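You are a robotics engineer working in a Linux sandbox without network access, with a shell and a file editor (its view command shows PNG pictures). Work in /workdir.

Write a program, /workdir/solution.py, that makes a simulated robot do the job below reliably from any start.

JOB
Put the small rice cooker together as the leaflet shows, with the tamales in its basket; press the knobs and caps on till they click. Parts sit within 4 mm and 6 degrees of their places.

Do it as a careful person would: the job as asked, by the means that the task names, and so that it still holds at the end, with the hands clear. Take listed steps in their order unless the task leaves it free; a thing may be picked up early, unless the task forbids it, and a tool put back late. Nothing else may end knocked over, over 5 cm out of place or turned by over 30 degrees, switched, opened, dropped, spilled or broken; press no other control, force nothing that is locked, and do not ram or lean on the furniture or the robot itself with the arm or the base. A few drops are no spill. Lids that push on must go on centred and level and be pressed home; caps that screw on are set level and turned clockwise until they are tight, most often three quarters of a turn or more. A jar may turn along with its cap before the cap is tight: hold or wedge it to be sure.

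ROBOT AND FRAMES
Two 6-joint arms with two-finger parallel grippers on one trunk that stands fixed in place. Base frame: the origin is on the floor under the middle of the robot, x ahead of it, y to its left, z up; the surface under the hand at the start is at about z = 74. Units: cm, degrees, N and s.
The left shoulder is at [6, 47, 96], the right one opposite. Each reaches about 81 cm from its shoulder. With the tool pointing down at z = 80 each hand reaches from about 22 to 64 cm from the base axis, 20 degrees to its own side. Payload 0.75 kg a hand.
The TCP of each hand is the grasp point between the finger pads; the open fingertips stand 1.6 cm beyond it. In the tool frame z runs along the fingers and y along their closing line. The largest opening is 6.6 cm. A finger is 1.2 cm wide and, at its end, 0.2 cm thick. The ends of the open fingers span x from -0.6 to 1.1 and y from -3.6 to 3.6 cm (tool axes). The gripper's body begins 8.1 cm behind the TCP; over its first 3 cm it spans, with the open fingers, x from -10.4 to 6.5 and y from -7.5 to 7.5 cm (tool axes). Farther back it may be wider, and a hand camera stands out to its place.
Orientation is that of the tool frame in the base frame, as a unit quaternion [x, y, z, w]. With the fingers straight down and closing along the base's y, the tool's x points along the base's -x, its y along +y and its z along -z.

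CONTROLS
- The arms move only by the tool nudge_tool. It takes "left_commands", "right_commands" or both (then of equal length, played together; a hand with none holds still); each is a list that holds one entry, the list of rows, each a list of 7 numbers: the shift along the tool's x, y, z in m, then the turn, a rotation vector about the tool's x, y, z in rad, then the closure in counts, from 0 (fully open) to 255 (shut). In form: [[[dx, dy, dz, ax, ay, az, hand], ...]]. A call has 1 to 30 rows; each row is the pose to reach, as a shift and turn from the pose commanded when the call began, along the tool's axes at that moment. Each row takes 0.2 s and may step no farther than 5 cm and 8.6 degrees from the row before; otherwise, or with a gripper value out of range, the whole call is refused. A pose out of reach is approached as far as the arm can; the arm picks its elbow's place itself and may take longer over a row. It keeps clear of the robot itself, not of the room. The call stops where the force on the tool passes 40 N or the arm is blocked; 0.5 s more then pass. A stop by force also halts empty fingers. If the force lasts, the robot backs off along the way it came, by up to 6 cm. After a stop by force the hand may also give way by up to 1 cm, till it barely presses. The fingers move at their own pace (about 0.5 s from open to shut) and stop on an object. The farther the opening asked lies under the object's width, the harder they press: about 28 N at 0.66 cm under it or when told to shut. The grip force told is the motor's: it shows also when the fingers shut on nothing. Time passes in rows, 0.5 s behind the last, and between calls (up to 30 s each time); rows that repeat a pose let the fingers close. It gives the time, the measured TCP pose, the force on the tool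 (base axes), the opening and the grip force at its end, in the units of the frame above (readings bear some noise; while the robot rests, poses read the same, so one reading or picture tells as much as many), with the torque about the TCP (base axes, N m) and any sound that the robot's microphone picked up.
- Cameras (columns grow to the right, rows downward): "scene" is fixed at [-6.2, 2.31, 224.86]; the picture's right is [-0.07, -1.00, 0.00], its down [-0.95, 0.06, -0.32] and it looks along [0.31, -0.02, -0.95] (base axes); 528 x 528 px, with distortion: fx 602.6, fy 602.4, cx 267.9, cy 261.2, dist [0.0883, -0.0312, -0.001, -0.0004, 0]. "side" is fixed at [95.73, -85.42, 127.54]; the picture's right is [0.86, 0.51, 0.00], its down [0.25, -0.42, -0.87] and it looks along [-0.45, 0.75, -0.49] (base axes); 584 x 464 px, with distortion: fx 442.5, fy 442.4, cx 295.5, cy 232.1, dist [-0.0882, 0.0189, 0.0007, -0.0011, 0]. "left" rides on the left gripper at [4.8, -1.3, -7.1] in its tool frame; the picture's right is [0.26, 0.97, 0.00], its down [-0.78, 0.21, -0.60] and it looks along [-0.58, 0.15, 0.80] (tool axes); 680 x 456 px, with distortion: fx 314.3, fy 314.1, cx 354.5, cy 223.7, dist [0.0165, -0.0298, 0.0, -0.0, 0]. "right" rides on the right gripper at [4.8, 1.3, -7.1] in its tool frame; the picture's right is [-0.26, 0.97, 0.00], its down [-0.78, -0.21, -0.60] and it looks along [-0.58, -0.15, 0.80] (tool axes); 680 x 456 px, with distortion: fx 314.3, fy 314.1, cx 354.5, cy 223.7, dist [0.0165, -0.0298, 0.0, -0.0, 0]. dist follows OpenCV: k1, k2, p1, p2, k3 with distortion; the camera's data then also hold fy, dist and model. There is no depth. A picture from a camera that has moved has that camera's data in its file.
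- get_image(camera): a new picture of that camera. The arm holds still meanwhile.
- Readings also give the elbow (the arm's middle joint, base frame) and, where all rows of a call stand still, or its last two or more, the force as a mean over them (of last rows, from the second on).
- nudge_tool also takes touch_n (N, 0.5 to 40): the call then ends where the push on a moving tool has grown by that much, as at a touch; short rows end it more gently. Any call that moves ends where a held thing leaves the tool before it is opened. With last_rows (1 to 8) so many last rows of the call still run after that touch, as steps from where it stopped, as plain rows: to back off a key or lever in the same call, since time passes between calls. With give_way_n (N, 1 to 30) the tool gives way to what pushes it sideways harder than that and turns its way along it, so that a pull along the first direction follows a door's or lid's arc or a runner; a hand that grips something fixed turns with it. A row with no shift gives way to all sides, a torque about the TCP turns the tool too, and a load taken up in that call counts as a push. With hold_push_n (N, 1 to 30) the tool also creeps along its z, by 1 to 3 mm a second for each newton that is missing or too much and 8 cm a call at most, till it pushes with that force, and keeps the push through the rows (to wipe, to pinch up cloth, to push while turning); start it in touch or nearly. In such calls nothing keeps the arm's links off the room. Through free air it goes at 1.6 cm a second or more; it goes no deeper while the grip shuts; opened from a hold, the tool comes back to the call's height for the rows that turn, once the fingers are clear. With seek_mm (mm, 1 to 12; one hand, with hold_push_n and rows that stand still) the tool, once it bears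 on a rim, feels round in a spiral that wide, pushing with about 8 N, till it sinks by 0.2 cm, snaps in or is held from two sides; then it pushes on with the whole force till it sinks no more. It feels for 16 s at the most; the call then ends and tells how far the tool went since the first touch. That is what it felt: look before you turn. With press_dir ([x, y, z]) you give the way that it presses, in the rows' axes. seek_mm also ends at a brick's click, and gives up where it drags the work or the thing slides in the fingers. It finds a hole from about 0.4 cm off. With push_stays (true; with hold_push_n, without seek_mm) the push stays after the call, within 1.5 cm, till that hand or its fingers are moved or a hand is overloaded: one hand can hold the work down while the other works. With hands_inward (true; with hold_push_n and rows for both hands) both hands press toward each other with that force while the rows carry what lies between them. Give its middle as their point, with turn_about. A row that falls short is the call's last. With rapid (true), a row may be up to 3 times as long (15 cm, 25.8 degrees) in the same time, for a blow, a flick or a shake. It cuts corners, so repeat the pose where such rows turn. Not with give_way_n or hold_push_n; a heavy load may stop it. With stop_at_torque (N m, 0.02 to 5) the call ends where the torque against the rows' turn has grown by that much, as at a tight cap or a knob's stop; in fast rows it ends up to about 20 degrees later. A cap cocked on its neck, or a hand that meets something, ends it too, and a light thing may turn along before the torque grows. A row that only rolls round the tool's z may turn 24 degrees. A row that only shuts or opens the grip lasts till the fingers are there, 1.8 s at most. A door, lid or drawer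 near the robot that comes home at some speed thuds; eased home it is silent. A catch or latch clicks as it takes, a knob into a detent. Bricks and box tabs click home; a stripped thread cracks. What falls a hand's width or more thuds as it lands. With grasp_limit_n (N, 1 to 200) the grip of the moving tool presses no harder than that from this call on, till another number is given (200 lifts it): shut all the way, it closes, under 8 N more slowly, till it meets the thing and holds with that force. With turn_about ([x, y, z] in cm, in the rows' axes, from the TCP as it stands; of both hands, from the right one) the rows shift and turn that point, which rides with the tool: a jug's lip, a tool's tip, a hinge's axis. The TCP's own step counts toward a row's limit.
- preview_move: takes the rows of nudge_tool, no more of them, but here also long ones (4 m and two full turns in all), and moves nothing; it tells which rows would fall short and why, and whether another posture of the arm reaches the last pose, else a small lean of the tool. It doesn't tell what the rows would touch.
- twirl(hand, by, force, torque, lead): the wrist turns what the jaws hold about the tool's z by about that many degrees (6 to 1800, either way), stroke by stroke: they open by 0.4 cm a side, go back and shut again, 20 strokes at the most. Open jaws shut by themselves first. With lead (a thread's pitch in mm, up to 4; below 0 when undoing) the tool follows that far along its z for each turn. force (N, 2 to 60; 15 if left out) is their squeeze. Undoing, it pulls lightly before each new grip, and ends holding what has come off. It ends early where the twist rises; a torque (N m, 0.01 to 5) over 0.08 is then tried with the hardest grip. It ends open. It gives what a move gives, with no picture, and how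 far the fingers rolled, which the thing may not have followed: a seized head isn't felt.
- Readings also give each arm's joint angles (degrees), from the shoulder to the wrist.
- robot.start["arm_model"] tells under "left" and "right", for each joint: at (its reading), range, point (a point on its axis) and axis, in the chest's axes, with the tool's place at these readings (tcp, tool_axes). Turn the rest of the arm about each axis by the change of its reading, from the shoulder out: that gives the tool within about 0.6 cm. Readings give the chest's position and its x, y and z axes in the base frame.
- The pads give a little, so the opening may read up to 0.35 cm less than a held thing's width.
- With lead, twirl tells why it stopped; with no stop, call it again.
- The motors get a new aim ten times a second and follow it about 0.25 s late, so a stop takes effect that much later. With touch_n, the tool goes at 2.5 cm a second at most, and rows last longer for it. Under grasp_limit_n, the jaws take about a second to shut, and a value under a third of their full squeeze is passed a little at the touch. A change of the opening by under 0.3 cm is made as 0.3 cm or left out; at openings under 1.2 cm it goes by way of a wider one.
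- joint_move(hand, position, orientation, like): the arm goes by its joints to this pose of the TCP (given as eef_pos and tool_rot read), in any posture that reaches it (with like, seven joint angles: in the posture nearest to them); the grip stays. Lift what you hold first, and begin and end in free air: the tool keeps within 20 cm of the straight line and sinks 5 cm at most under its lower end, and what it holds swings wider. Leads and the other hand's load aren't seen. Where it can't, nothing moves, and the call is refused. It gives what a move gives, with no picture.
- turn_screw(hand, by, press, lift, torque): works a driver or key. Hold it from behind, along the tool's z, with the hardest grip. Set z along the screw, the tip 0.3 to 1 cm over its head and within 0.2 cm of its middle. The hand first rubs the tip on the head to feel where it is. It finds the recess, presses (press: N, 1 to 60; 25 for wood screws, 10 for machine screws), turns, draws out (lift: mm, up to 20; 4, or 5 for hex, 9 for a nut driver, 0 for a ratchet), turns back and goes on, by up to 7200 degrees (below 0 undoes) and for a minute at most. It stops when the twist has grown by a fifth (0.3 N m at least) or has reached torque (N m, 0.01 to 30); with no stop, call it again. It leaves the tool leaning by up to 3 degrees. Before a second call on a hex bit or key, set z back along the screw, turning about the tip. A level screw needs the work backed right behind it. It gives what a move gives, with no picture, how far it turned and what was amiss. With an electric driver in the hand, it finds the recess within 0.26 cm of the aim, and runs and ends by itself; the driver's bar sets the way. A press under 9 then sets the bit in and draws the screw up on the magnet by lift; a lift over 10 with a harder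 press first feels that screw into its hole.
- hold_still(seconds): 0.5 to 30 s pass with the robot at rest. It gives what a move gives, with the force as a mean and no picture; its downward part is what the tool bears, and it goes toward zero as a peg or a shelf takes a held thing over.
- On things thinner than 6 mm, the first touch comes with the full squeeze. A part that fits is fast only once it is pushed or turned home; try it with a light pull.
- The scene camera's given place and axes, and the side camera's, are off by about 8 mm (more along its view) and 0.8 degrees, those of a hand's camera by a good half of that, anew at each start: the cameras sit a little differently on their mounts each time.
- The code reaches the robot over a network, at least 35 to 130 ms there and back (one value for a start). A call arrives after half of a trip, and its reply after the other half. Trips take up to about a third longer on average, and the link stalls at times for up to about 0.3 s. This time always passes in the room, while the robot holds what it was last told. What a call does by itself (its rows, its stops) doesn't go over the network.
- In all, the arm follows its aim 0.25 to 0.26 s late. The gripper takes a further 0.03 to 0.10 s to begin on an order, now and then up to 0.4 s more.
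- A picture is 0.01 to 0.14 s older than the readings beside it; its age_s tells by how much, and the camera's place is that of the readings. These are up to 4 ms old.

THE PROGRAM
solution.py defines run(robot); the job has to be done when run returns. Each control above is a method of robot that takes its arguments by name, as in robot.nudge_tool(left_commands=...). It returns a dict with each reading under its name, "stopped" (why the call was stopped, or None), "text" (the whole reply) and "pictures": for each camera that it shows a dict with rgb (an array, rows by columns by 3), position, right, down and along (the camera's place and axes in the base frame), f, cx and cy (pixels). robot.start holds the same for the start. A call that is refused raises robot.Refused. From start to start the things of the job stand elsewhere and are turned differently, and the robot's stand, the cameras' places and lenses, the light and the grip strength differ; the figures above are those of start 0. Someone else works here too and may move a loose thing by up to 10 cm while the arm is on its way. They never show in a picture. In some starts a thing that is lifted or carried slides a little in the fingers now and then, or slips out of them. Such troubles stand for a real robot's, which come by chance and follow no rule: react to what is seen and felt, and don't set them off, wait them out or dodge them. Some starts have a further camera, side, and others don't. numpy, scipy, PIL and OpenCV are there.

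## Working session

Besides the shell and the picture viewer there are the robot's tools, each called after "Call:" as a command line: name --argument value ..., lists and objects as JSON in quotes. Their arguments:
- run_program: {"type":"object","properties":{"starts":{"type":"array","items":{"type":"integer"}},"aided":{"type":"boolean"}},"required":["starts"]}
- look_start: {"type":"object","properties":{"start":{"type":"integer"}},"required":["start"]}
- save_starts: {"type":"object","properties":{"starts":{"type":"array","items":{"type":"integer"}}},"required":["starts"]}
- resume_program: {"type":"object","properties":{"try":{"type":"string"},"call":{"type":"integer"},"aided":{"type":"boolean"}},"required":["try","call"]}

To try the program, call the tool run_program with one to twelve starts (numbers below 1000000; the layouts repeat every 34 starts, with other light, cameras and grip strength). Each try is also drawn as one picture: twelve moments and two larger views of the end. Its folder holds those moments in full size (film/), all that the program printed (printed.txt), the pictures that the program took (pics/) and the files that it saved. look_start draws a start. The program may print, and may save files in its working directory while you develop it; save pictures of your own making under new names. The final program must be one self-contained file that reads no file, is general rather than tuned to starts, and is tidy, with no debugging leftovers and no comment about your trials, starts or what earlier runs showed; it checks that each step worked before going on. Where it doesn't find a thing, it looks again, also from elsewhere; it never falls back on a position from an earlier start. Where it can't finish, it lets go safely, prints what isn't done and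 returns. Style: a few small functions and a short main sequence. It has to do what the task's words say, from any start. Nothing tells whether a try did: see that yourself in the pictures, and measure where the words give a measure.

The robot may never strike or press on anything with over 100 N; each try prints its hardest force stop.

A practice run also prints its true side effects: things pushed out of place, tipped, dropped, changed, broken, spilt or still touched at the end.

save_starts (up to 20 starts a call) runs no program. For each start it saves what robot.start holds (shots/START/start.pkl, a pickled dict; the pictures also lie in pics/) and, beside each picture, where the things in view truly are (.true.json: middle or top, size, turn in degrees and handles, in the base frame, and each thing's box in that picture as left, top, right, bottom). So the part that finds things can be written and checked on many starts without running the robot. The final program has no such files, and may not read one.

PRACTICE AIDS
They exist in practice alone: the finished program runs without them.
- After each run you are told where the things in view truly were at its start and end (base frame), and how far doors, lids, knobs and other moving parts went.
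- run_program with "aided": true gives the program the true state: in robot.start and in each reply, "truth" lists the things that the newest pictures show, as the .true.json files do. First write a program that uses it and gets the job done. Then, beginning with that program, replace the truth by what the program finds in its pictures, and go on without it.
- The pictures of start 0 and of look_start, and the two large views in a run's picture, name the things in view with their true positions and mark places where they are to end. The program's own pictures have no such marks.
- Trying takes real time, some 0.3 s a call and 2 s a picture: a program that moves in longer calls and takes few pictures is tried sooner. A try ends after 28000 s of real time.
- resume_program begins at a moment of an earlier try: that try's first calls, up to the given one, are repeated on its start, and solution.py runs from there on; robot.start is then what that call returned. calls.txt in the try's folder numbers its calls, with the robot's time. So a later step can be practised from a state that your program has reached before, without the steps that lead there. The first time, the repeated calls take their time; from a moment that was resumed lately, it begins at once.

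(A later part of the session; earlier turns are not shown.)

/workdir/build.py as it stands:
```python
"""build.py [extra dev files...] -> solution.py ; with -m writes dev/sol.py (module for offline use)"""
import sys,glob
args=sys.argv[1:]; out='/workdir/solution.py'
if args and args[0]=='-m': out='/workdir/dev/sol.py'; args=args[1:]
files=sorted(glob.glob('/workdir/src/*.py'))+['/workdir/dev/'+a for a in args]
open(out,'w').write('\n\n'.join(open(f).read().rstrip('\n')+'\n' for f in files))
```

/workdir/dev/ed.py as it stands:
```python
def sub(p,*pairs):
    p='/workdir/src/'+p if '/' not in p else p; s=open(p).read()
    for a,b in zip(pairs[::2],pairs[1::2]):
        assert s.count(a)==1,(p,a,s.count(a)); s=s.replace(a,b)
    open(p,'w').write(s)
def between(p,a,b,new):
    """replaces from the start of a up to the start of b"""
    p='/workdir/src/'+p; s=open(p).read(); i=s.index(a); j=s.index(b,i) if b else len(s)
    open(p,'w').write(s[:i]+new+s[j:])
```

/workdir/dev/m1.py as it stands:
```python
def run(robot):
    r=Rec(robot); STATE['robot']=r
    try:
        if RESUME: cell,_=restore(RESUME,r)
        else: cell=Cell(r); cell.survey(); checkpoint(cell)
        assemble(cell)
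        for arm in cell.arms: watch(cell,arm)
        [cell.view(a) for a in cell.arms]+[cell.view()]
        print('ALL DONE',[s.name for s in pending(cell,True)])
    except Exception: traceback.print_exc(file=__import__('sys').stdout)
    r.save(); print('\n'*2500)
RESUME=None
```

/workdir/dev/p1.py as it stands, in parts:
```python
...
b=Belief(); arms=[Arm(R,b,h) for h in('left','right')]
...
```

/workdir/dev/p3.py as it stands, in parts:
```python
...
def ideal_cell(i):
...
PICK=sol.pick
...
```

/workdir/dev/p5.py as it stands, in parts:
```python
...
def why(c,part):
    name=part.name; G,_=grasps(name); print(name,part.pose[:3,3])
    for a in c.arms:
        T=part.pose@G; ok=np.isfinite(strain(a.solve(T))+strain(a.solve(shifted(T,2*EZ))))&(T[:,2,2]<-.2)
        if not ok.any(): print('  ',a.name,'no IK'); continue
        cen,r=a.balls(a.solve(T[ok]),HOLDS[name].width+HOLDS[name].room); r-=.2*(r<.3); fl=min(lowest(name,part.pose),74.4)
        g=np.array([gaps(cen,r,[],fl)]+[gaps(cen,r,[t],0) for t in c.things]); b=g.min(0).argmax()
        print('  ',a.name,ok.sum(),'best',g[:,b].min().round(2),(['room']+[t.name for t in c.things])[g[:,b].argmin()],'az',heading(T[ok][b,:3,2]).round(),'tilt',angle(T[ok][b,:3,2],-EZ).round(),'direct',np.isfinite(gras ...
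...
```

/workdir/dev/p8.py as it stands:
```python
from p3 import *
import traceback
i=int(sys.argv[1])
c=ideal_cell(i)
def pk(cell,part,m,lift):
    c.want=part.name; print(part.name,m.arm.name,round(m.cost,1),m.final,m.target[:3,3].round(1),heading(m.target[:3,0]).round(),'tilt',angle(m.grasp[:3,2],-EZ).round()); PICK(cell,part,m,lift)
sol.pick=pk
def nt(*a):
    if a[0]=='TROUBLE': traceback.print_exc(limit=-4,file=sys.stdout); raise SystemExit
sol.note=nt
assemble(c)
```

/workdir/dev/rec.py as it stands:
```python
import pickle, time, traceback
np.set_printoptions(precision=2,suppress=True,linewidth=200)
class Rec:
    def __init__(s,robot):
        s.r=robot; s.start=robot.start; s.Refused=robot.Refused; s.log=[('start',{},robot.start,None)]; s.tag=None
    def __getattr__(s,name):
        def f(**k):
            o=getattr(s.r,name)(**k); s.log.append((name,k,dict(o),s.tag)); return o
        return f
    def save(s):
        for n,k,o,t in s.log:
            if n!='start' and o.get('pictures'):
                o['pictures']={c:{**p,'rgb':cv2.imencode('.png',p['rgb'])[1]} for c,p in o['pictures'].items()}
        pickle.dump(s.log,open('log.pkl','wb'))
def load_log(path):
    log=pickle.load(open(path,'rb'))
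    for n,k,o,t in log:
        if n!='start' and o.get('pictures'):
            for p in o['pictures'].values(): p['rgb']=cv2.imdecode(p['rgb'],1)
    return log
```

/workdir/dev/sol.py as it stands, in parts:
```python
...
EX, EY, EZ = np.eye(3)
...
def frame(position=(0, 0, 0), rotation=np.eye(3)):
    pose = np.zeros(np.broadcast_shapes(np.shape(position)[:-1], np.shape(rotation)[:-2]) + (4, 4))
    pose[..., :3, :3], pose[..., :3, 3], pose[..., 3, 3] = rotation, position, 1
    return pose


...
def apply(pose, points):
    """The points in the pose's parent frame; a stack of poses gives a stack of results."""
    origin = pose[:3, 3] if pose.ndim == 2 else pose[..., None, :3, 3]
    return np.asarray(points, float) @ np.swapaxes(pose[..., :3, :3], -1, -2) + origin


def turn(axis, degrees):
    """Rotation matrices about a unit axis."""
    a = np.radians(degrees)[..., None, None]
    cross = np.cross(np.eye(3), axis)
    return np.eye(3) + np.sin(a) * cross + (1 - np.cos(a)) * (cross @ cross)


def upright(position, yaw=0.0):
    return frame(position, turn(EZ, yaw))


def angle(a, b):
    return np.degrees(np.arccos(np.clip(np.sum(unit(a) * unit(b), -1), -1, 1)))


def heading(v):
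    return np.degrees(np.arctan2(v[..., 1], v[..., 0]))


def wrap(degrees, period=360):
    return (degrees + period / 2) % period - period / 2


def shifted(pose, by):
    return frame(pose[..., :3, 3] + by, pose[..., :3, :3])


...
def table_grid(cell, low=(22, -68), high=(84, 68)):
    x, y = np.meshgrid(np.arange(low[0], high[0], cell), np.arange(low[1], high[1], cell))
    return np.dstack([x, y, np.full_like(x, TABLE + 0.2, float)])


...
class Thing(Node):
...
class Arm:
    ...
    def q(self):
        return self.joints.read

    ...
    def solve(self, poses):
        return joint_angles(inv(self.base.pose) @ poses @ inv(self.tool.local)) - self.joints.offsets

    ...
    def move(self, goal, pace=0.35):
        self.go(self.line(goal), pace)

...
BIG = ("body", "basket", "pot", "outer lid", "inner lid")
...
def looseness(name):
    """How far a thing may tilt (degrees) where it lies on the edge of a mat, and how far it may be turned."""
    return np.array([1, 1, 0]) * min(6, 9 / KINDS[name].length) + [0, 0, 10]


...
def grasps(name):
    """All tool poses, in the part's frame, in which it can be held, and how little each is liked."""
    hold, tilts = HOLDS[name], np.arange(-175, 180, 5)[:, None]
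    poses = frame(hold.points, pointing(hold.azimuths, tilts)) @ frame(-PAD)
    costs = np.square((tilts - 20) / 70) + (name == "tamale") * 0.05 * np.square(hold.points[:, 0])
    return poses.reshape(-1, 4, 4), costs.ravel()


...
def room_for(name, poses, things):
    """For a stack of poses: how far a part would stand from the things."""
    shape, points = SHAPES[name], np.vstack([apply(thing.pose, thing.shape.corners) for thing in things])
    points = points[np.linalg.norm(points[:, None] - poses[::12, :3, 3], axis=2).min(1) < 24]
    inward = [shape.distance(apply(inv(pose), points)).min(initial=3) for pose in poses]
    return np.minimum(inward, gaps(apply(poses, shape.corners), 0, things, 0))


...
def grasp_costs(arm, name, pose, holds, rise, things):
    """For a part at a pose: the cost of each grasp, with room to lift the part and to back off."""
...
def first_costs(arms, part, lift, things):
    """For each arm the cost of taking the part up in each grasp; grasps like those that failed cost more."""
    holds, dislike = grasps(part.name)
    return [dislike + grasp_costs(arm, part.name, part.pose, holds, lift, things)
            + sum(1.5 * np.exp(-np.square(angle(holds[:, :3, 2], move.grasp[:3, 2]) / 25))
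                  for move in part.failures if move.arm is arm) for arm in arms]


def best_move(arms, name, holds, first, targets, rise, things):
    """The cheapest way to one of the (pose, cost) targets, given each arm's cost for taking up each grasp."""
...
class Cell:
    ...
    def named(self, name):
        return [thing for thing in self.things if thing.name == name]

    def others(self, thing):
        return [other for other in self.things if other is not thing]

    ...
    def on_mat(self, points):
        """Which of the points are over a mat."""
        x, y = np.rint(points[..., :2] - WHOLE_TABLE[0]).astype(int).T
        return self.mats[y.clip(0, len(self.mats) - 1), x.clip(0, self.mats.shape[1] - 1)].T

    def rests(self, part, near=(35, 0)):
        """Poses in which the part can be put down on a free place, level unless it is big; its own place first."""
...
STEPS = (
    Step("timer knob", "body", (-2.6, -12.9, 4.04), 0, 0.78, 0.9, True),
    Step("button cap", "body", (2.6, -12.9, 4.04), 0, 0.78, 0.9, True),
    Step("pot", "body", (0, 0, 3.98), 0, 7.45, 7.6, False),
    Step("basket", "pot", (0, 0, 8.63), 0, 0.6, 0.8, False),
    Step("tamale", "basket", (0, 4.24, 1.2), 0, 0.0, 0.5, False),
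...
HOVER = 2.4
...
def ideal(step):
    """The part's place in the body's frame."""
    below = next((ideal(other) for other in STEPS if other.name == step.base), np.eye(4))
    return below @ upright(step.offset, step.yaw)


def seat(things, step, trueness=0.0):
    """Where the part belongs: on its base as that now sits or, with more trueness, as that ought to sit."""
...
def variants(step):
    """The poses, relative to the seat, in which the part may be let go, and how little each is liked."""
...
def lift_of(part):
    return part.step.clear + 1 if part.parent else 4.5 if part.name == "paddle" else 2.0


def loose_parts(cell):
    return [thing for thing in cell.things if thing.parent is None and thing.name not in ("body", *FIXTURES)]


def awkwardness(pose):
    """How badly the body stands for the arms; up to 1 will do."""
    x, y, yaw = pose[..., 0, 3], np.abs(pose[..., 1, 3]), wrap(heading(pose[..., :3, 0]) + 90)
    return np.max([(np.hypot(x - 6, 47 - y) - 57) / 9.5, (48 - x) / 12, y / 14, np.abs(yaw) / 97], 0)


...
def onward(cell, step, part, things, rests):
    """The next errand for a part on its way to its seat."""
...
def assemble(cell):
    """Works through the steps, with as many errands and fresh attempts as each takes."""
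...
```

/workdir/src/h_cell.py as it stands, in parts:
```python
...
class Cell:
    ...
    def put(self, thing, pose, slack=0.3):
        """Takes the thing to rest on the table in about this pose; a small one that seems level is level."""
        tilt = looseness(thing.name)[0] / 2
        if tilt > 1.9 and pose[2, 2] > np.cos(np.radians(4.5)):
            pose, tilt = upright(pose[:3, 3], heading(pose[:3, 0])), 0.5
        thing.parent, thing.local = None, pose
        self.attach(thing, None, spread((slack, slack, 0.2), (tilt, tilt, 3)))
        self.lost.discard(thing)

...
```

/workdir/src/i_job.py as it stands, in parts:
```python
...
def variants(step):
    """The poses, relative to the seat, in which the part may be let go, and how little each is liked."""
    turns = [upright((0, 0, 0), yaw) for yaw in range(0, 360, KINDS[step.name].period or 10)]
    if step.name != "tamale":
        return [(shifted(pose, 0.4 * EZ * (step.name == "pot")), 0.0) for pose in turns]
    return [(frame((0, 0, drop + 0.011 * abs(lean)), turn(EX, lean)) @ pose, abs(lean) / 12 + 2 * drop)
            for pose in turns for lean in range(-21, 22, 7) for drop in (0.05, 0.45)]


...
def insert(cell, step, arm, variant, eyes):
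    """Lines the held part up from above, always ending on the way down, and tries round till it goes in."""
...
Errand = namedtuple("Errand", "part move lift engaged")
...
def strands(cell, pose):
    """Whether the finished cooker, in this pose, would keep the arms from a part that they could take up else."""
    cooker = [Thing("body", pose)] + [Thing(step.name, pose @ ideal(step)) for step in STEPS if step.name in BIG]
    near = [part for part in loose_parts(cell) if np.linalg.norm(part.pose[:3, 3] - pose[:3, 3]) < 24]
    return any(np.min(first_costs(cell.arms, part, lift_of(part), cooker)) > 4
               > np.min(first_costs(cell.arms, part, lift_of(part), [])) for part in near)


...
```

```bash
cd /workdir; python - <<'E'
import sys; sys.path.insert(0,'dev')
from ed import *
sub('i_job.py','''    if step.name != "tamale":
        return [(shifted(pose, 0.4 * EZ * (step.name == "pot")), 0.0) for pose in turns]
    return [(frame((0, 0, drop + 0.011 * abs(lean)), turn(EX, lean)) @ pose, abs(lean) / 12 + 2 * drop)
            for pose in turns for lean in range(-21, 22, 7) for drop in (0.05, 0.45)]
''','''    if step.name == "tamale":
        return [(frame((0, 0, drop + 0.011 * abs(lean)), turn(EX, lean)) @ pose, abs(lean) / 12 + 2 * drop)
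                for pose in turns for lean in range(-21, 22, 7) for drop in (0.05, 0.45)]
    if step.name == "paddle":
        return [(pose @ upright((0, 0, 0), skew), abs(skew) / 4) for pose in turns for skew in (0, 12, -12)]
    return [(shifted(pose, 0.4 * EZ * (step.name == "pot")), 0.0) for pose in turns]
''')
sub('h_cell.py','''        tilt = looseness(thing.name)[0] / 2
        if tilt > 1.9 and pose[2, 2] > np.cos(np.radians(4.5)):''','''        tilt = looseness(thing.name)[0] / 2 if pose[2, 2] > 0.7 else 7
        if tilt > 1.9 and pose[2, 2] > np.cos(np.radians(4.5)):''')
E
python build.py -m rec.py dbg.py; cd dev; export OMP_NUM_THREADS=1; (timeout 570 python p3.py 6 14 0 1 2 3 5 8 9 10 11 12 13 > o1 2>&1 &  timeout 570 python p3.py 27 16 18 19 21 23 24 29 30 31 33 > o2 2>&1; wait); cat o1 o2
```

```text
6 [48.  4.] boy:L1.6>(48,4,-57) 20s
14 [50. -2.] tae:L7.3>(32,11,29) pae:R4.2 33s
0 [52. -0.]  23s
1 [50. -2.]  21s
2 [38.  5.] bup:L2.1>(31,-16,0) 32s
3 [56.  3.]  17s
5 [49. -2.]  26s
8 [51. -2.]  21s
9 [51. -0.] tae:R7.7 21s
10 [50.  1.]  25s
11 [51. -0.]  19s
12 [48.  4.] boy:L0.0>(48,4,-104) (the left arm has no clear way) drp:R2.0>(35,-4,0) 32s
13 [46.  3.] boy:L0.0>(46,3,-90) (no arm can take the timer knob to its place) FAIL 10s
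27 [55.  3.] tae:L6.3 drp:R2.0>(35,-1,0) pae:R4.3 32s
16 [53.  7.] boy:L0.0>(52,6,-54) 16s
18 [50.  8.]  17s
19 [50. -1.]  23s
21 [50. -1.]  19s
23 [50. -1.]  20s
24 [56.  5.]  18s
29 [51. -4.]  19s
30 [50. -4.]  21s
31 [51. -3.] tae:L5.0 tae:L7.1>(32,11,29) 25s
33 [51. -1.]  20s
```

```bash
cd /workdir/dev; export OMP_NUM_THREADS=1; cat > p10.py <<'E'
from p3 import *
for i in range(34):
    c=ideal_cell(i); b=c.named('body')[0]; pose=b.pose
    cooker = [Thing("body", pose)] + [Thing(step.name, pose @ ideal(step)) for step in STEPS if step.name in BIG]
    near = [part for part in loose_parts(c) if np.linalg.norm(part.pose[:3, 3] - pose[:3, 3]) < 24]
    s=[(p.name,p.pose[:2,3].round().tolist(),round(np.min(first_costs(c.arms, p, lift_of(p), cooker)),1),round(np.min(first_costs(c.arms, p, lift_of(p), cooker[:1])),1),round(np.min(first_costs(c.arms, p, lift_of(p), [])),1)) for p in near]
    print(i,pose[:2,3].round(1),heading(pose[:3,0]).round(),'awk %.2f'%awkwardness(pose),[(n,p,float(a),float(b),float(d)) for n,p,a,b,d in s if a>2.5])
E
python p10.py; python p8.py 13
```

```text
0 [51.8 -0.2] -90.0 awk 0.89 []
1 [50.1 -2. ] -90.0 awk 0.63 []
2 [37.6  4.9] 2.0 awk 0.95 []
3 [55.7  3.2] -89.0 awk 0.97 []
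4 [60.1  4.1] -91.0 awk 1.27 []
5 [49.5 -1.9] -91.0 awk 0.60 []
6 [48.5  4.1] 93.0 awk 1.82 []
7 [45.4 -0.7] 1.0 awk 0.94 [('float valve', [63.0, 1.0], inf, inf, 0.8), ('vent cap', [60.0, -6.0], inf, inf, 0.0)]
8 [50.7 -1.5] -92.0 awk 0.71 []
9 [51.4 -0.5] -88.0 awk 0.84 []
10 [49.8  0.5] -172.0 awk 0.85 []
11 [51.2 -0.2] -88.0 awk 0.85 []
12 [56.4  2.4] -89.0 awk 1.08 []
13 [56.2  1.4] -90.0 awk 1.14 []
14 [50.1 -2. ] -90.0 awk 0.63 []
15 [47.6 -4.3] -89.0 awk 0.31 []
16 [56.6  2.6] -84.0 awk 1.08 []
17 [47.7  9.4] 91.0 awk 1.85 []
18 [50.1  8. ] -90.0 awk 0.57 []
19 [50.4 -0.8] -88.0 awk 0.75 []
20 [49.1 -1.9] -94.0 awk 0.56 []
21 [49.7 -1. ] -91.0 awk 0.68 []
22 [56.3 -0.8] -85.0 awk 1.19 []
23 [50.2 -1.5] -88.0 awk 0.68 []
24 [55.7  4.8] -89.0 awk 0.86 []
25 [50.5 -3.2] -90.0 awk 0.57 []
26 [49.6 -3.3] -87.0 awk 0.50 []
27 [55.1  3. ] -90.0 awk 0.94 []
28 [50.7 -2.4] -93.0 awk 0.65 [('vent cap', [67.0, -9.0], inf, inf, 0.6)]
29 [51.4 -4.3] -92.0 awk 0.56 []
30 [49.8 -3.9] -88.0 awk 0.47 []
31 [51.4 -3. ] -101.0 awk 0.66 []
32 [51.2 -1.4] -90.0 awk 0.75 []
33 [50.8 -0.8] -91.0 awk 0.77 []
body left 0.0 False [46.2  3.4 74. ] -90.0 tilt 25.0
Traceback (most recent call last):
  File "/workdir/dev/sol.py", line 1835, in assemble
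    recover(cell) if troubled else advance(cell, steps[0])
                                   ~~~~~~~^^^^^^^^^^^^^^^^
  File "/workdir/dev/sol.py", line 1800, in advance
    part, move, lift, engaged = next_errand(cell, step)
                                ~~~~~~~~~~~^^^^^^^^^^^^
  File "/workdir/dev/sol.py", line 1794, in next_errand
    raise Trouble(f"no arm can take the {step.name} to its place")
sol.Trouble: no arm can take the timer knob to its place
```

```bash
cd /workdir/dev; export OMP_NUM_THREADS=1; cat > p11.py <<'E'
from p3 import *
sol.bring_round=lambda c:None
def sim2(i):
    c=ideal_cell(i); out=[]
    def pk(cell,part,m,lift):
        c.want=part.name; q=m.arm.solve(m.target@m.grasp); out.append('%s:%s%.1f%s(t%d e%d)'%(part.name[:2]+part.name[-1],m.arm.name[0].upper(),m.cost,'' if m.final else '>',angle(m.grasp[:3,2],-EZ),q[2])); PICK(cell,part,m,lift)
    sol.pick=pk; sol.note=lambda *a:out.append('(%s)'%a[1]) if a[0]=='TROUBLE' else None
    try: assemble(c)
    except Trouble as e: out.append('FAIL')
    out=[o for k,o in enumerate(out) if o not in out[:k]]
    print(i,c.named('body')[0].pose[:2,3].round(),' '.join(out),flush=True)
for i in sys.argv[1:]: sim2(int(i))
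E
(python p11.py 0 3 12 13 > o1 & python p11.py 16 22 4 > o2; wait); cat o1 o2
```

```text
0 [52. -0.] tib:L0.0(t19 e72) bup:L0.0(t19 e54) pot:L0.0(t29 e53) bat:R0.0(t24 e47) tae:L4.1(t40 e38) tae:L3.2(t40 e40) tae:L4.6(t34 e30) ind:R0.1(t34 e46) oud:L0.5(t40 e50) fle:L0.2(t29 e50) vep:R0.0(t29 e49) lib:L0.1(t40 e48) par:R0.0(t19 e75) drp:R1.0(t60 e42) pae:R0.2(t40 e69)
3 [56.  3.] tib:L0.0(t19 e73) bup:L0.0(t24 e64) pot:L0.0(t29 e52) bat:R0.1(t40 e44) tae:L4.3(t40 e31) tae:L3.2(t40 e34) tae:L4.7(t40 e30) ind:R0.3(t50 e45) oud:L0.4(t40 e48) fle:L0.2(t29 e48) vep:R0.1(t40 e45) lib:L0.1(t40 e46) par:R0.0(t19 e57) drp:L0.3(t45 e92) pae:R0.2(t40 e52)
12 [56.  2.] tib:L0.0(t19 e69) bup:L0.0(t19 e52) pot:L0.0(t34 e53) bat:R1.4(t50 e43) tae:L5.1(t45 e28) tae:L3.5(t40 e27) tae:L5.4(t45 e29) ind:R0.4(t45 e37) oud:L1.3(t39 e43) fle:L0.6(t45 e64) vep:R0.1(t40 e45) lib:L0.1(t45 e49) par:R0.0(t19 e58) drp:R2.0>(t19 e71) drp:L0.0(t19 e68) pae:R0.1(t40 e53)
13 [56.  1.] tib:L0.0(t19 e68) bup:L0.0(t24 e59) pot:L0.1(t34 e51) bat:R0.1(t40 e40) tae:L5.2(t45 e36) tae:L4.4(t40 e26) tae:L5.5(t45 e28) ind:R0.3(t45 e42) oud:L0.5(t45 e45) fle:L0.2(t34 e50) vep:R0.1(t40 e48) lib:L0.1(t45 e47) par:R0.0(t19 e61) drp:R2.4(t65 e24) pae:R0.1(t45 e47)
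16 [57.  3.] tib:R0.0(t24 e45) bup:L0.0(t19 e46) pot:L0.0(t34 e53) bat:R0.1(t40 e43) tae:L4.3(t40 e31) tae:L3.3(t40 e32) tae:L4.7(t40 e29) ind:R0.4(t50 e44) oud:L0.5(t40 e43) fle:L0.2(t30 e45) vep:R0.1(t40 e42) lib:L0.1(t45 e47) par:R0.0(t19 e57) drp:L0.0(t19 e69) pae:R0.1(t40 e56)
22 [56. -1.] tib:R0.0(t19 e44) bup:L0.0(t24 e45) pot:L0.1(t40 e50) bat:R0.0(t29 e41) tae:L5.3(t45 e34) tae:L5.8(t40 e24) tae:L7.9(t45 e28) ind:R0.2(t40 e40) oud:L0.7(t50 e43) fle:L0.2(t34 e44) vep:R0.1(t34 e46) lib:L0.2(t50 e47) par:R0.0(t19 e67) drp:L0.4(t50 e87) pae:R0.1(t40 e66)
4 [60.  4.] tib:R0.0(t34 e44) bup:L0.0(t19 e50) pot:L0.1(t40 e52) bat:R0.4(t45 e30) tae:L9.5(t45 e23) tae:L8.5(t40 e21) (no arm can take the tamale to its place) FAIL
```

```bash
cd /workdir/dev; export OMP_NUM_THREADS=1; cat > p12.py <<'E'
from p3 import *
from p5 import why
c=ideal_cell(13); b=c.named('body')[0]; b.local=upright((46.2,3.4,74),-90)
p=c.named('timer knob')[0]; why(c,p)
print([(t.name,t.pose[:3,3].round(1).tolist()) for t in c.things])
G,_=grasps(p.name); s=STEPS[0]
for a in c.arms: print('place',a.name,min((x+grasp_costs(a,s.name,seat(c.things,s)@v,G,s.clear+HOVER,c.things)).min() for v,x in variants(s)))
for t in c.things: print(t.name,[min((x+grasp_costs(a,s.name,seat(c.things,s)@v,G,s.clear+HOVER,c.others(t))).min() for v,x in variants(s)[:1]) for a in c.arms])
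e=onward(c,s,p,c.others(p),c.rests(p)); print(e.move.cost)
E
python p12.py
```

```text
timer knob [36.9 -4.6 74. ]
   left 424 best -0.43 body az 17.0 tilt 35.0 direct 0
   right 724 best 0.22 paddle holder az 37.0 tilt 40.0 direct 0
[('body', [46.2, 3.4, 74.0]), ('pot', [60.4, 27.0, 74.4]), ('basket', [60.2, -21.2, 74.4]), ('tamale', [33.3, 26.3, 74.0]), ('tamale', [35.7, 16.5, 74.2]), ('tamale', [48.3, 23.5, 74.4]), ('inner lid', [40.0, -40.1, 74.4]), ('outer lid', [45.0, 40.4, 74.4]), ('float valve', [65.5, 44.0, 74.4]), ('drip cup', [34.3, -28.1, 74.2]), ('paddle holder', [37.1, -15.5, 74.4]), ('paddle', [44.0, -24.1, 74.4]), ('lid knob', [67.3, 54.9, 74.0]), ('vent cap', [72.5, -49.9, 74.0]), ('timer knob', [36.9, -4.6, 74.0]), ('button cap', [70.0, 40.7, 74.0]), ('leaflet', [74.2, 22.0, 74.0])]
place left 0.0
place right 0.0
body [np.float64(0.0), np.float64(0.0)]
pot [np.float64(0.0), np.float64(0.0)]
basket [np.float64(0.0), np.float64(0.0)]
tamale [np.float64(0.0), np.float64(0.0)]
tamale [np.float64(0.0), np.float64(0.0)]
tamale [np.float64(0.0), np.float64(0.0)]
inner lid [np.float64(0.0), np.float64(0.0)]
outer lid [np.float64(0.0), np.float64(0.0)]
float valve [np.float64(0.0), np.float64(0.0)]
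drip cup [np.float64(0.0), np.float64(0.0)]
paddle holder [np.float64(0.0), np.float64(0.0)]
paddle [np.float64(0.0), np.float64(0.0)]
lid knob [np.float64(0.0), np.float64(0.0)]
vent cap [np.float64(0.0), np.float64(0.0)]
timer knob [np.float64(0.0), np.float64(0.0)]
button cap [np.float64(0.0), np.float64(0.0)]
leaflet [np.float64(0.0), np.float64(0.0)]
inf
```

```bash
cd /workdir; python - <<'E'
import sys; sys.path.insert(0,'dev')
from ed import *
between('i_job.py','def strands(','def onward(','''def strands(cell, pose, crowded=False):
    """Whether the finished cooker, in this pose, would keep the arms from a part that they could take up else."""
    def cost(part, things):
        crowd = [thing for thing in cell.others(part) if crowded and thing.name != "body"]
        return np.min(first_costs(cell.arms, part, lift_of(part), things + crowd))

    cooker = [Thing("body", pose)] + [Thing(step.name, pose @ ideal(step)) for step in STEPS if step.name in BIG]
    return any(cost(part, cooker) > 4 > cost(part, []) for part in loose_parts(cell)
               if np.linalg.norm(part.pose[:3, 3] - pose[:3, 3]) < 24)


def bring_round(cell):
    """An errand that stands the empty body better, if it is too far, faces away or shuts a part off; else None."""
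    body = cell.named("body")[0]
    now, others = awkwardness(body.pose), cell.others(body)
    if body.placings > 4 or any(thing.parent for thing in others) or now < 1 and not strands(cell, body.pose):
        return None
    places = table_grid(1.5, body.pose[:2, 3] - 10.5, body.pose[:2, 3] + 11).reshape(-1, 1, 3) - 0.2 * EZ
    poses = upright(places, heading(body.pose[:3, 0]) + np.arange(0, 360, 20)).reshape(-1, 4, 4)
    poses = poses[awkwardness(poses) < max(now - 0.2, 0.88)]
    room, mat = room_for("body", poses, others), cell.on_mat(apply(poses, body.shape.corners * [0.9, 0.9, 0])).any(1)
    change = np.linalg.norm(poses[:, :3, 3] - body.pose[:3, 3], axis=1) / 4.6, angle(poses[:, :3, 0], body.pose[:3, 0]) / 28
    costs = awkwardness(poses).clip(0.7) + 0.3 * mat - 0.1 * room + 0.05 * sum(change) + 0.3 * (np.max(change, 0) > 1)
    first = first_costs(cell.arms, body, 2.0, others)
    for i in sorted(np.flatnonzero(room > 1.2), key=costs.item)[:150]:
        move = best_move(cell.arms, "body", grasps("body")[0], first, [(shifted(poses[i], 0.2 * mat[i] * EZ), 0)], HOVER, others)
        if move.cost < 3 and (awkwardness(poses[i]) > 1 or not (strands(cell, poses[i]) or strands(cell, poses[i], True))):
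            body.placings += 1
            return Errand(body, move._replace(final=False), 2.0, False)
    body.placings = np.inf


''')
E
python build.py -m rec.py dbg.py; cd dev; export OMP_NUM_THREADS=1; (timeout 570 python p3.py 6 4 12 13 28 > o1 2>&1 &  timeout 570 python p3.py 17 7 16 22 > o2 2>&1; wait); cat o1 o2
```

```text
6 [48.  4.] boy:L0.0>(48,4,-27) 20s
4 [57.  7.] boy:L0.0>(57,7,-111) tae:L11.8>(32,-1,-90) tae:R8.0 tae:L5.6 tae:L12.5>(32,5,90) tae:R8.7 drp:R2.0>(35,-1,0) 45s
12 [53.  5.] boy:L0.0>(53,5,-109) tae:L5.2 tae:L7.3 drp:R2.0>(35,-1,0) 32s
13 [53.  4.] boy:L0.0>(53,4,-90) drp:R2.0>(32,-1,0) 29s
28 [51.  2.] boy:L0.0>(50,2,-93) drp:R2.0>(35,-7,0) 33s
17 [48.  9.] boy:L0.0>(47,9,-28) 24s
7 [42. -4.] boy:L0.0>(42,-3,-19) bup:L2.1>(31,11,0) 37s
16 [55.  6.] boy:L0.0>(55,5,-84) 17s
22 [53. -4.] boy:R0.0>(53,-3,-105) tae:L6.4>(32,2,29) tae:L7.2>(32,8,90) 33s
```

```bash
cd /workdir; python - <<'E'
import sys; sys.path.insert(0,'dev')
from ed import *
sub('i_job.py','''    costs = awkwardness(poses).clip(0.7) + 0.3 * mat - 0.1 * room + 0.05 * sum(change) + 0.3 * (np.max(change, 0) > 1)
''','''    lanes = np.abs(wrap(heading(poses[:, :3, 0]) + 45 * np.sign(poses[:, 1, 3]), 180))
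    costs = (awkwardness(poses).clip(0.7) + 0.007 * lanes + 0.3 * mat - 0.1 * room
             + 0.05 * sum(change) + 0.3 * (np.max(change, 0) > 1))
''')
E
python build.py -m rec.py dbg.py; cd dev; export OMP_NUM_THREADS=1; (timeout 570 python p3.py 6 4 12 13 28 > o1 2>&1 &  timeout 570 python p3.py 17 7 16 22 > o2 2>&1; wait); cat o1 o2
```

```text
6 [48.  4.] boy:L0.3>(48,4,-46) 21s
4 [59.  7.] boy:L0.0>(58,7,-71) 20s
12 [56.  7.] boy:L0.0>(56,6,-69) bat:R2.3>(35,-10,0) 21s
13 [53.  4.] boy:L0.0>(53,4,-70) 20s
28 [51. -1.] boy:L0.0>(50,0,-113) tae:L7.1>(32,11,-149) drp:R2.0>(32,-4,0) 39s
17 [48.  9.] boy:L0.0>(47,9,-49) (the left arm has no clear way) 27s
7 [42. -4.] boy:L0.0>(42,-3,-19) bup:L2.1>(31,11,0) 40s
16 [54.  4.] boy:L0.0>(53,4,-64) 16s
22 [53. -4.] boy:R0.0>(53,-3,-105) tae:L6.4>(32,2,29) tae:L7.2>(32,8,90) 34s
```

```bash
cd /workdir; python build.py rec.py dbg.py m1.py; python -c "import ast;ast.parse(open('solution.py').read())"
```

```text
(no output)
```

Call:
run_program --starts '[4,6,14,25,7,20]' --aided true

```text
start 4: the program ran to its end; ended at 925 s after 593 calls; force stops 2, the hardest at 40 N; side effects: none; picture: runs/015_start4/film.png
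truly, at the start (base frame, cm): small cooker body middle [57.4, 4.3, 79.7], turned -91.0 degrees; small inner pot middle [65.4, 27.0, 79.1], turned -90.0 degrees; steamer basket middle [67.9, -25.4, 76.9], turned -93.0 degrees; tamale middle [43.1, 23.5, 75.5], turned -90.0 degrees; tamale middle [48.2, 23.5, 75.5], turned -90.0 degrees; tamale middle [53.3, 23.5, 75.5], turned -90.0 degrees; inner lid middle [46.8, -41.2, 77.0], turned 172.0 degrees; outer lid middle [50.0, 40.4, 76.4], turned -90.0 degrees; float valve middle [59.1, 56.5, 75.3], turned 179.0 degrees; drip cup middle [38.8, -21.6, 76.4], turned -138.0 degrees; paddle holder middle [40.8, 0.0, 77.0], turned -166.0 degrees; rice paddle middle [67.6, -46.9, 82.9], turned 54.0 degrees; lid knob middle [68.9, 54.4, 75.1], turned 43.0 degrees; vent cap middle [74.7, -39.6, 75.2], turned 137.0 degrees; timer knob middle [40.1, -6.3, 74.9], turned 74.0 degrees; button cap middle [39.5, 15.5, 74.8], turned 12.0 degrees
truly, at the end (base frame, cm): small cooker body middle [52.2, 3.8, 79.7], turned -32.0 degrees; small inner pot middle [53.9, 6.1, 82.7], turned -119.0 degrees; steamer basket middle [53.8, 6.1, 89.1], turned -32.0 degrees; tamale middle [53.8, 5.9, 89.0], turned -33.0 degrees; tamale middle [51.5, 2.5, 89.0], turned -32.0 degrees; tamale middle [56.0, 9.8, 89.0], turned -32.0 degrees; inner lid middle [53.8, 6.0, 93.5], turned -59.0 degrees; outer lid middle [53.8, 6.0, 93.1], turned -33.0 degrees; float valve middle [49.2, 9.1, 93.6], turned 85.0 degrees; drip cup middle [41.4, 3.8, 81.6], turned -170.0 degrees; paddle holder middle [57.2, -6.1, 80.9], turned 164.0 degrees; rice paddle middle [57.3, -6.2, 86.9], turned -164.0 degrees; lid knob middle [53.8, 6.0, 96.2], turned -50.0 degrees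; vent cap middle [58.4, 3.0, 94.4], turned -135.0 degrees; timer knob middle [44.7, -3.5, 78.9], turned 51.0 degrees; button cap middle [49.1, -6.3, 78.8], turned -30.0 degrees

start 6: the program ran to its end; ended at 895 s after 558 calls; force stops 1, the hardest at 40 N; side effects: none; picture: runs/015_start6/film.png
truly, at the start (base frame, cm): small cooker body middle [51.2, 4.1, 79.7], turned 93.0 degrees; small inner pot middle [55.4, 27.0, 79.1], turned -90.0 degrees; steamer basket middle [62.2, -21.3, 76.9], turned -96.0 degrees; tamale middle [33.1, 23.5, 75.5], turned -90.0 degrees; tamale middle [32.6, 12.4, 75.1], turned 72.0 degrees; tamale middle [43.3, 23.5, 75.5], turned -90.0 degrees; inner lid middle [36.3, -35.8, 77.0], turned 57.0 degrees; outer lid middle [40.0, 40.4, 76.4], turned -90.0 degrees; float valve middle [62.3, 55.3, 75.3], turned 113.0 degrees; drip cup middle [29.3, -13.7, 76.6], turned -71.0 degrees; paddle holder middle [42.7, -18.9, 77.4], turned 158.0 degrees; rice paddle middle [69.8, -48.4, 82.5], turned -120.0 degrees; lid knob middle [63.7, 40.7, 75.5], turned 162.0 degrees; vent cap middle [55.9, -46.1, 74.8], turned 64.0 degrees; timer knob middle [48.6, -16.1, 75.3], turned 3.0 degrees; button cap middle [43.2, 53.1, 74.8], turned -35.0 degrees
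truly, at the end (base frame, cm): small cooker body middle [44.6, 4.6, 79.7], turned -38.0 degrees; small inner pot middle [46.4, 6.6, 82.7], turned -126.0 degrees; steamer basket middle [46.4, 6.7, 89.1], turned -40.0 degrees; tamale middle [49.0, 9.9, 89.0], turned -39.0 degrees; tamale middle [46.4, 6.5, 89.0], turned 141.0 degrees; tamale middle [43.7, 3.4, 89.0], turned -39.0 degrees; inner lid middle [46.3, 6.7, 93.5], turned 18.0 degrees; outer lid middle [46.3, 6.7, 93.1], turned -39.0 degrees; float valve middle [42.1, 10.1, 93.6], turned 14.0 degrees; drip cup middle [33.9, 5.8, 81.6], turned -39.0 degrees; paddle holder middle [48.4, -5.8, 80.9], turned 116.0 degrees; rice paddle middle [48.4, -5.8, 86.9], turned 7.0 degrees; lid knob middle [46.3, 6.7, 96.2], turned -85.0 degrees; vent cap middle [50.6, 3.3, 94.4], turned 166.0 degrees; timer knob middle [36.3, -1.9, 78.9], turned -135.0 degrees; button cap middle [40.4, -5.1, 78.8], turned -113.0 degrees

start 14: the program ran to its end; ended at 760 s after 479 calls; force stops 0; side effects: none; picture: runs/015_start14/film.png
truly, at the start (base frame, cm): small cooker body middle [47.4, -1.9, 79.7], turned -90.0 degrees; small inner pot middle [56.2, 26.9, 79.1], turned -173.0 degrees; steamer basket middle [62.3, -25.7, 76.9], turned -85.0 degrees; tamale middle [31.4, 14.6, 75.5], turned -42.0 degrees; tamale middle [38.2, 18.5, 75.5], turned -90.0 degrees; tamale middle [43.3, 18.5, 75.5], turned -90.0 degrees; inner lid middle [38.3, -44.1, 77.0], turned 101.0 degrees; outer lid middle [36.8, 41.5, 76.3], turned 93.0 degrees; float valve middle [67.1, 37.2, 75.3], turned -96.0 degrees; drip cup middle [39.3, -25.0, 76.8], turned -85.0 degrees; paddle holder middle [52.8, -41.3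, 77.4], turned -166.0 degrees; rice paddle middle [49.2, -57.0, 74.9], turned -15.0 degrees; lid knob middle [59.7, 53.1, 75.1], turned -143.0 degrees; vent cap middle [67.8, -43.8, 74.8], turned 50.0 degrees; timer knob middle [31.0, -1.7, 74.9], turned 128.0 degrees; button cap middle [54.9, 44.1, 75.2], turned -165.0 degrees
truly, at the end (base frame, cm): small cooker body middle [47.4, -1.9, 79.7], turned -90.0 degrees; small inner pot middle [49.9, -2.0, 82.7], turned 99.0 degrees; steamer basket middle [50.0, -1.9, 89.1], turned -90.0 degrees; tamale middle [50.0, -2.0, 89.0], turned 91.0 degrees; tamale middle [45.8, -2.0, 89.0], turned -89.0 degrees; tamale middle [54.1, -2.0, 89.0], turned -88.0 degrees; inner lid middle [49.9, -1.9, 93.5], turned 62.0 degrees; outer lid middle [49.9, -1.9, 93.1], turned -92.0 degrees; float valve middle [50.1, 3.6, 93.6], turned -167.0 degrees; drip cup middle [41.6, 7.1, 81.6], turned 160.0 degrees; paddle holder middle [41.7, -11.3, 80.9], turned 104.0 degrees; rice paddle middle [41.8, -11.2, 86.9], turned 140.0 degrees; lid knob middle [49.9, -1.9, 96.2], turned 126.0 degrees; vent cap middle [49.7, -7.4, 94.4], turned 61.0 degrees; timer knob middle [37.2, 0.5, 78.9], turned 49.0 degrees; button cap middle [37.2, -4.7, 78.8], turned 106.0 degrees

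start 25: the program ran to its end; ended at 895 s after 561 calls; force stops 0; side effects: none; picture: runs/015_start25/film.png
truly, at the start (base frame, cm): small cooker body middle [47.8, -3.1, 79.7], turned -90.0 degrees; small inner pot middle [54.7, 23.4, 79.1], turned -91.0 degrees; steamer basket middle [55.4, -28.3, 76.9], turned -87.0 degrees; tamale middle [54.1, 35.4, 75.5], turned -12.0 degrees; tamale middle [37.5, 20.1, 75.5], turned -91.0 degrees; tamale middle [42.6, 20.0, 75.5], turned -91.0 degrees; inner lid middle [36.8, -45.8, 77.0], turned 8.0 degrees; outer lid middle [39.4, 37.0, 76.4], turned -91.0 degrees; float valve middle [55.4, 39.0, 75.2], turned -111.0 degrees; drip cup middle [32.8, -25.8, 76.8], turned -63.0 degrees; paddle holder middle [40.1, -28.9, 77.4], turned -73.0 degrees; rice paddle middle [69.1, -13.3, 82.5], turned 17.0 degrees; lid knob middle [59.4, 41.9, 75.5], turned -91.0 degrees; vent cap middle [63.8, -51.1, 75.1], turned -44.0 degrees; timer knob middle [30.8, -10.4, 74.9], turned 125.0 degrees; button cap middle [68.0, 48.3, 74.8], turned 174.0 degrees
truly, at the end (base frame, cm): small cooker body middle [47.8, -3.1, 79.7], turned -90.0 degrees; small inner pot middle [50.4, -3.2, 82.7], turned 179.0 degrees; steamer basket middle [50.3, -3.1, 89.1], turned -91.0 degrees; tamale middle [54.5, -3.2, 89.0], turned -90.0 degrees; tamale middle [46.1, -3.0, 89.0], turned 90.0 degrees; inner lid middle [50.1, -3.1, 93.5], turned -34.0 degrees; outer lid middle [50.1, -3.0, 93.1], turned -89.0 degrees; float valve middle [50.1, 2.4, 93.6], turned -66.0 degrees; drip cup middle [42.0, 6.1, 81.6], turned -21.0 degrees; paddle holder middle [42.1, -12.5, 80.9], turned -170.0 degrees; rice paddle middle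 [42.1, -12.5, 86.9], turned -41.0 degrees; lid knob middle [50.1, -3.1, 96.2], turned 179.0 degrees; vent cap middle [50.2, -8.5, 94.4], turned -54.0 degrees; timer knob middle [37.6, -0.6, 78.9], turned 36.0 degrees; button cap middle [37.6, -5.8, 78.8], turned 115.0 degrees; lid mat middle [47.9, -35.5, 75.9], turned -87.0 degrees

start 7: the program ran to its end; ended at 500 s after 136 calls; force stops 0; side effects: none; picture: runs/015_start7/film.png
truly, at the start (base frame, cm): small cooker body middle [45.3, -3.4, 79.7], turned 1.0 degrees; small inner pot middle [55.4, 22.0, 79.1], turned -90.0 degrees; steamer basket middle [55.2, -26.2, 76.9], turned -90.0 degrees; tamale middle [30.7, 17.5, 75.5], turned 20.0 degrees; tamale middle [38.2, 18.5, 75.5], turned -90.0 degrees; tamale middle [43.3, 18.5, 75.5], turned -90.0 degrees; inner lid middle [38.5, -48.3, 77.0], turned -103.0 degrees; outer lid middle [40.0, 35.4, 76.4], turned -90.0 degrees; float valve middle [62.6, 0.9, 75.3], turned 132.0 degrees; drip cup middle [29.1, -28.1, 76.4], turned -150.0 degrees; paddle holder middle [29.6, 4.8, 77.0], turned -108.0 degrees; rice paddle middle [69.3, -22.9, 82.5], turned -163.0 degrees; lid knob middle [59.4, 51.3, 75.1], turned -21.0 degrees; vent cap middle [60.3, -6.1, 74.8], turned 105.0 degrees; timer knob middle [38.2, -30.0, 75.3], turned 74.0 degrees; button cap middle [39.2, 52.7, 74.8], turned -110.0 degrees
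truly, at the end (base frame, cm): small cooker body middle [41.8, -4.3, 79.7], turned -17.0 degrees; small inner pot middle [55.4, 22.0, 79.1], turned -90.0 degrees; steamer basket middle [55.2, -26.2, 76.9], turned -90.0 degrees; tamale middle [30.7, 17.5, 75.5], turned 20.0 degrees; tamale middle [38.2, 18.5, 75.5], turned -90.0 degrees; tamale middle [43.3, 18.5, 75.5], turned -90.0 degrees; inner lid middle [38.5, -48.3, 77.0], turned -103.0 degrees; outer lid middle [40.0, 35.4, 76.4], turned -90.0 degrees; float valve middle [62.6, 0.9, 75.3], turned 132.0 degrees; drip cup middle [29.1, -28.1, 76.4], turned -150.0 degrees; paddle holder middle [29.6, 4.8, 77.0], turned -108.0 degrees; rice paddle middle [69.3, -22.9, 82.5], turned -163.0 degrees; lid knob middle [59.4, 51.3, 75.1], turned -21.0 degrees; vent cap middle [60.3, -6.1, 74.8], turned 105.0 degrees; timer knob middle [36.4, -13.3, 78.9], turned 57.0 degrees; button cap middle [39.2, 52.7, 74.8], turned -110.0 degrees

start 20: the program ran to its end; ended at 815 s after 513 calls; force stops 0; side effects: none; picture: runs/015_start20/film.png
truly, at the start (base frame, cm): small cooker body middle [46.4, -1.6, 79.7], turned -94.0 degrees; small inner pot middle [55.4, 22.0, 79.1], turned -90.0 degrees; steamer basket middle [61.3, -29.9, 76.9], turned 179.0 degrees; tamale middle [31.6, 16.5, 75.5], turned 132.0 degrees; tamale middle [38.2, 18.5, 75.5], turned -90.0 degrees; tamale middle [43.3, 18.5, 75.5], turned -90.0 degrees; inner lid middle [41.7, -48.8, 77.0], turned -98.0 degrees; outer lid middle [36.4, 43.3, 76.3], turned 30.0 degrees; float valve middle [37.3, 24.8, 75.7], turned -18.0 degrees; drip cup middle [32.7, -24.5, 76.8], turned -54.0 degrees; paddle holder middle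 [40.4, -28.2, 77.4], turned 6.0 degrees; rice paddle middle [66.2, -54.1, 82.5], turned 139.0 degrees; lid knob middle [60.9, 49.6, 75.1], turned -44.0 degrees; vent cap middle [56.1, -43.8, 75.2], turned 92.0 degrees; timer knob middle [28.0, -35.1, 74.9], turned 109.0 degrees; button cap middle [63.8, 10.0, 74.8], turned 106.0 degrees
truly, at the end (base frame, cm): small cooker body middle [46.4, -1.6, 79.7], turned -94.0 degrees; small inner pot middle [49.1, -1.7, 82.7], turned 173.0 degrees; steamer basket middle [49.1, -1.8, 89.1], turned -94.0 degrees; tamale middle [49.2, -1.9, 89.0], turned -93.0 degrees; tamale middle [45.0, -1.6, 89.0], turned -93.0 degrees; tamale middle [53.4, -2.1, 89.0], turned -91.0 degrees; inner lid middle [49.0, -1.8, 93.5], turned -132.0 degrees; outer lid middle [49.0, -1.8, 93.1], turned -93.0 degrees; float valve middle [49.2, 3.7, 93.6], turned -111.0 degrees; drip cup middle [41.5, 8.0, 81.6], turned 3.0 degrees; paddle holder middle [40.2, -10.6, 80.9], turned -88.0 degrees; rice paddle middle [40.1, -10.6, 86.9], turned -46.0 degrees; lid knob middle [49.0, -1.8, 96.2], turned -137.0 degrees; vent cap middle [48.7, -7.2, 94.4], turned 90.0 degrees; timer knob middle [36.4, 1.6, 78.9], turned 15.0 degrees; button cap middle [36.1, -3.6, 78.8], turned 131.0 degrees
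```

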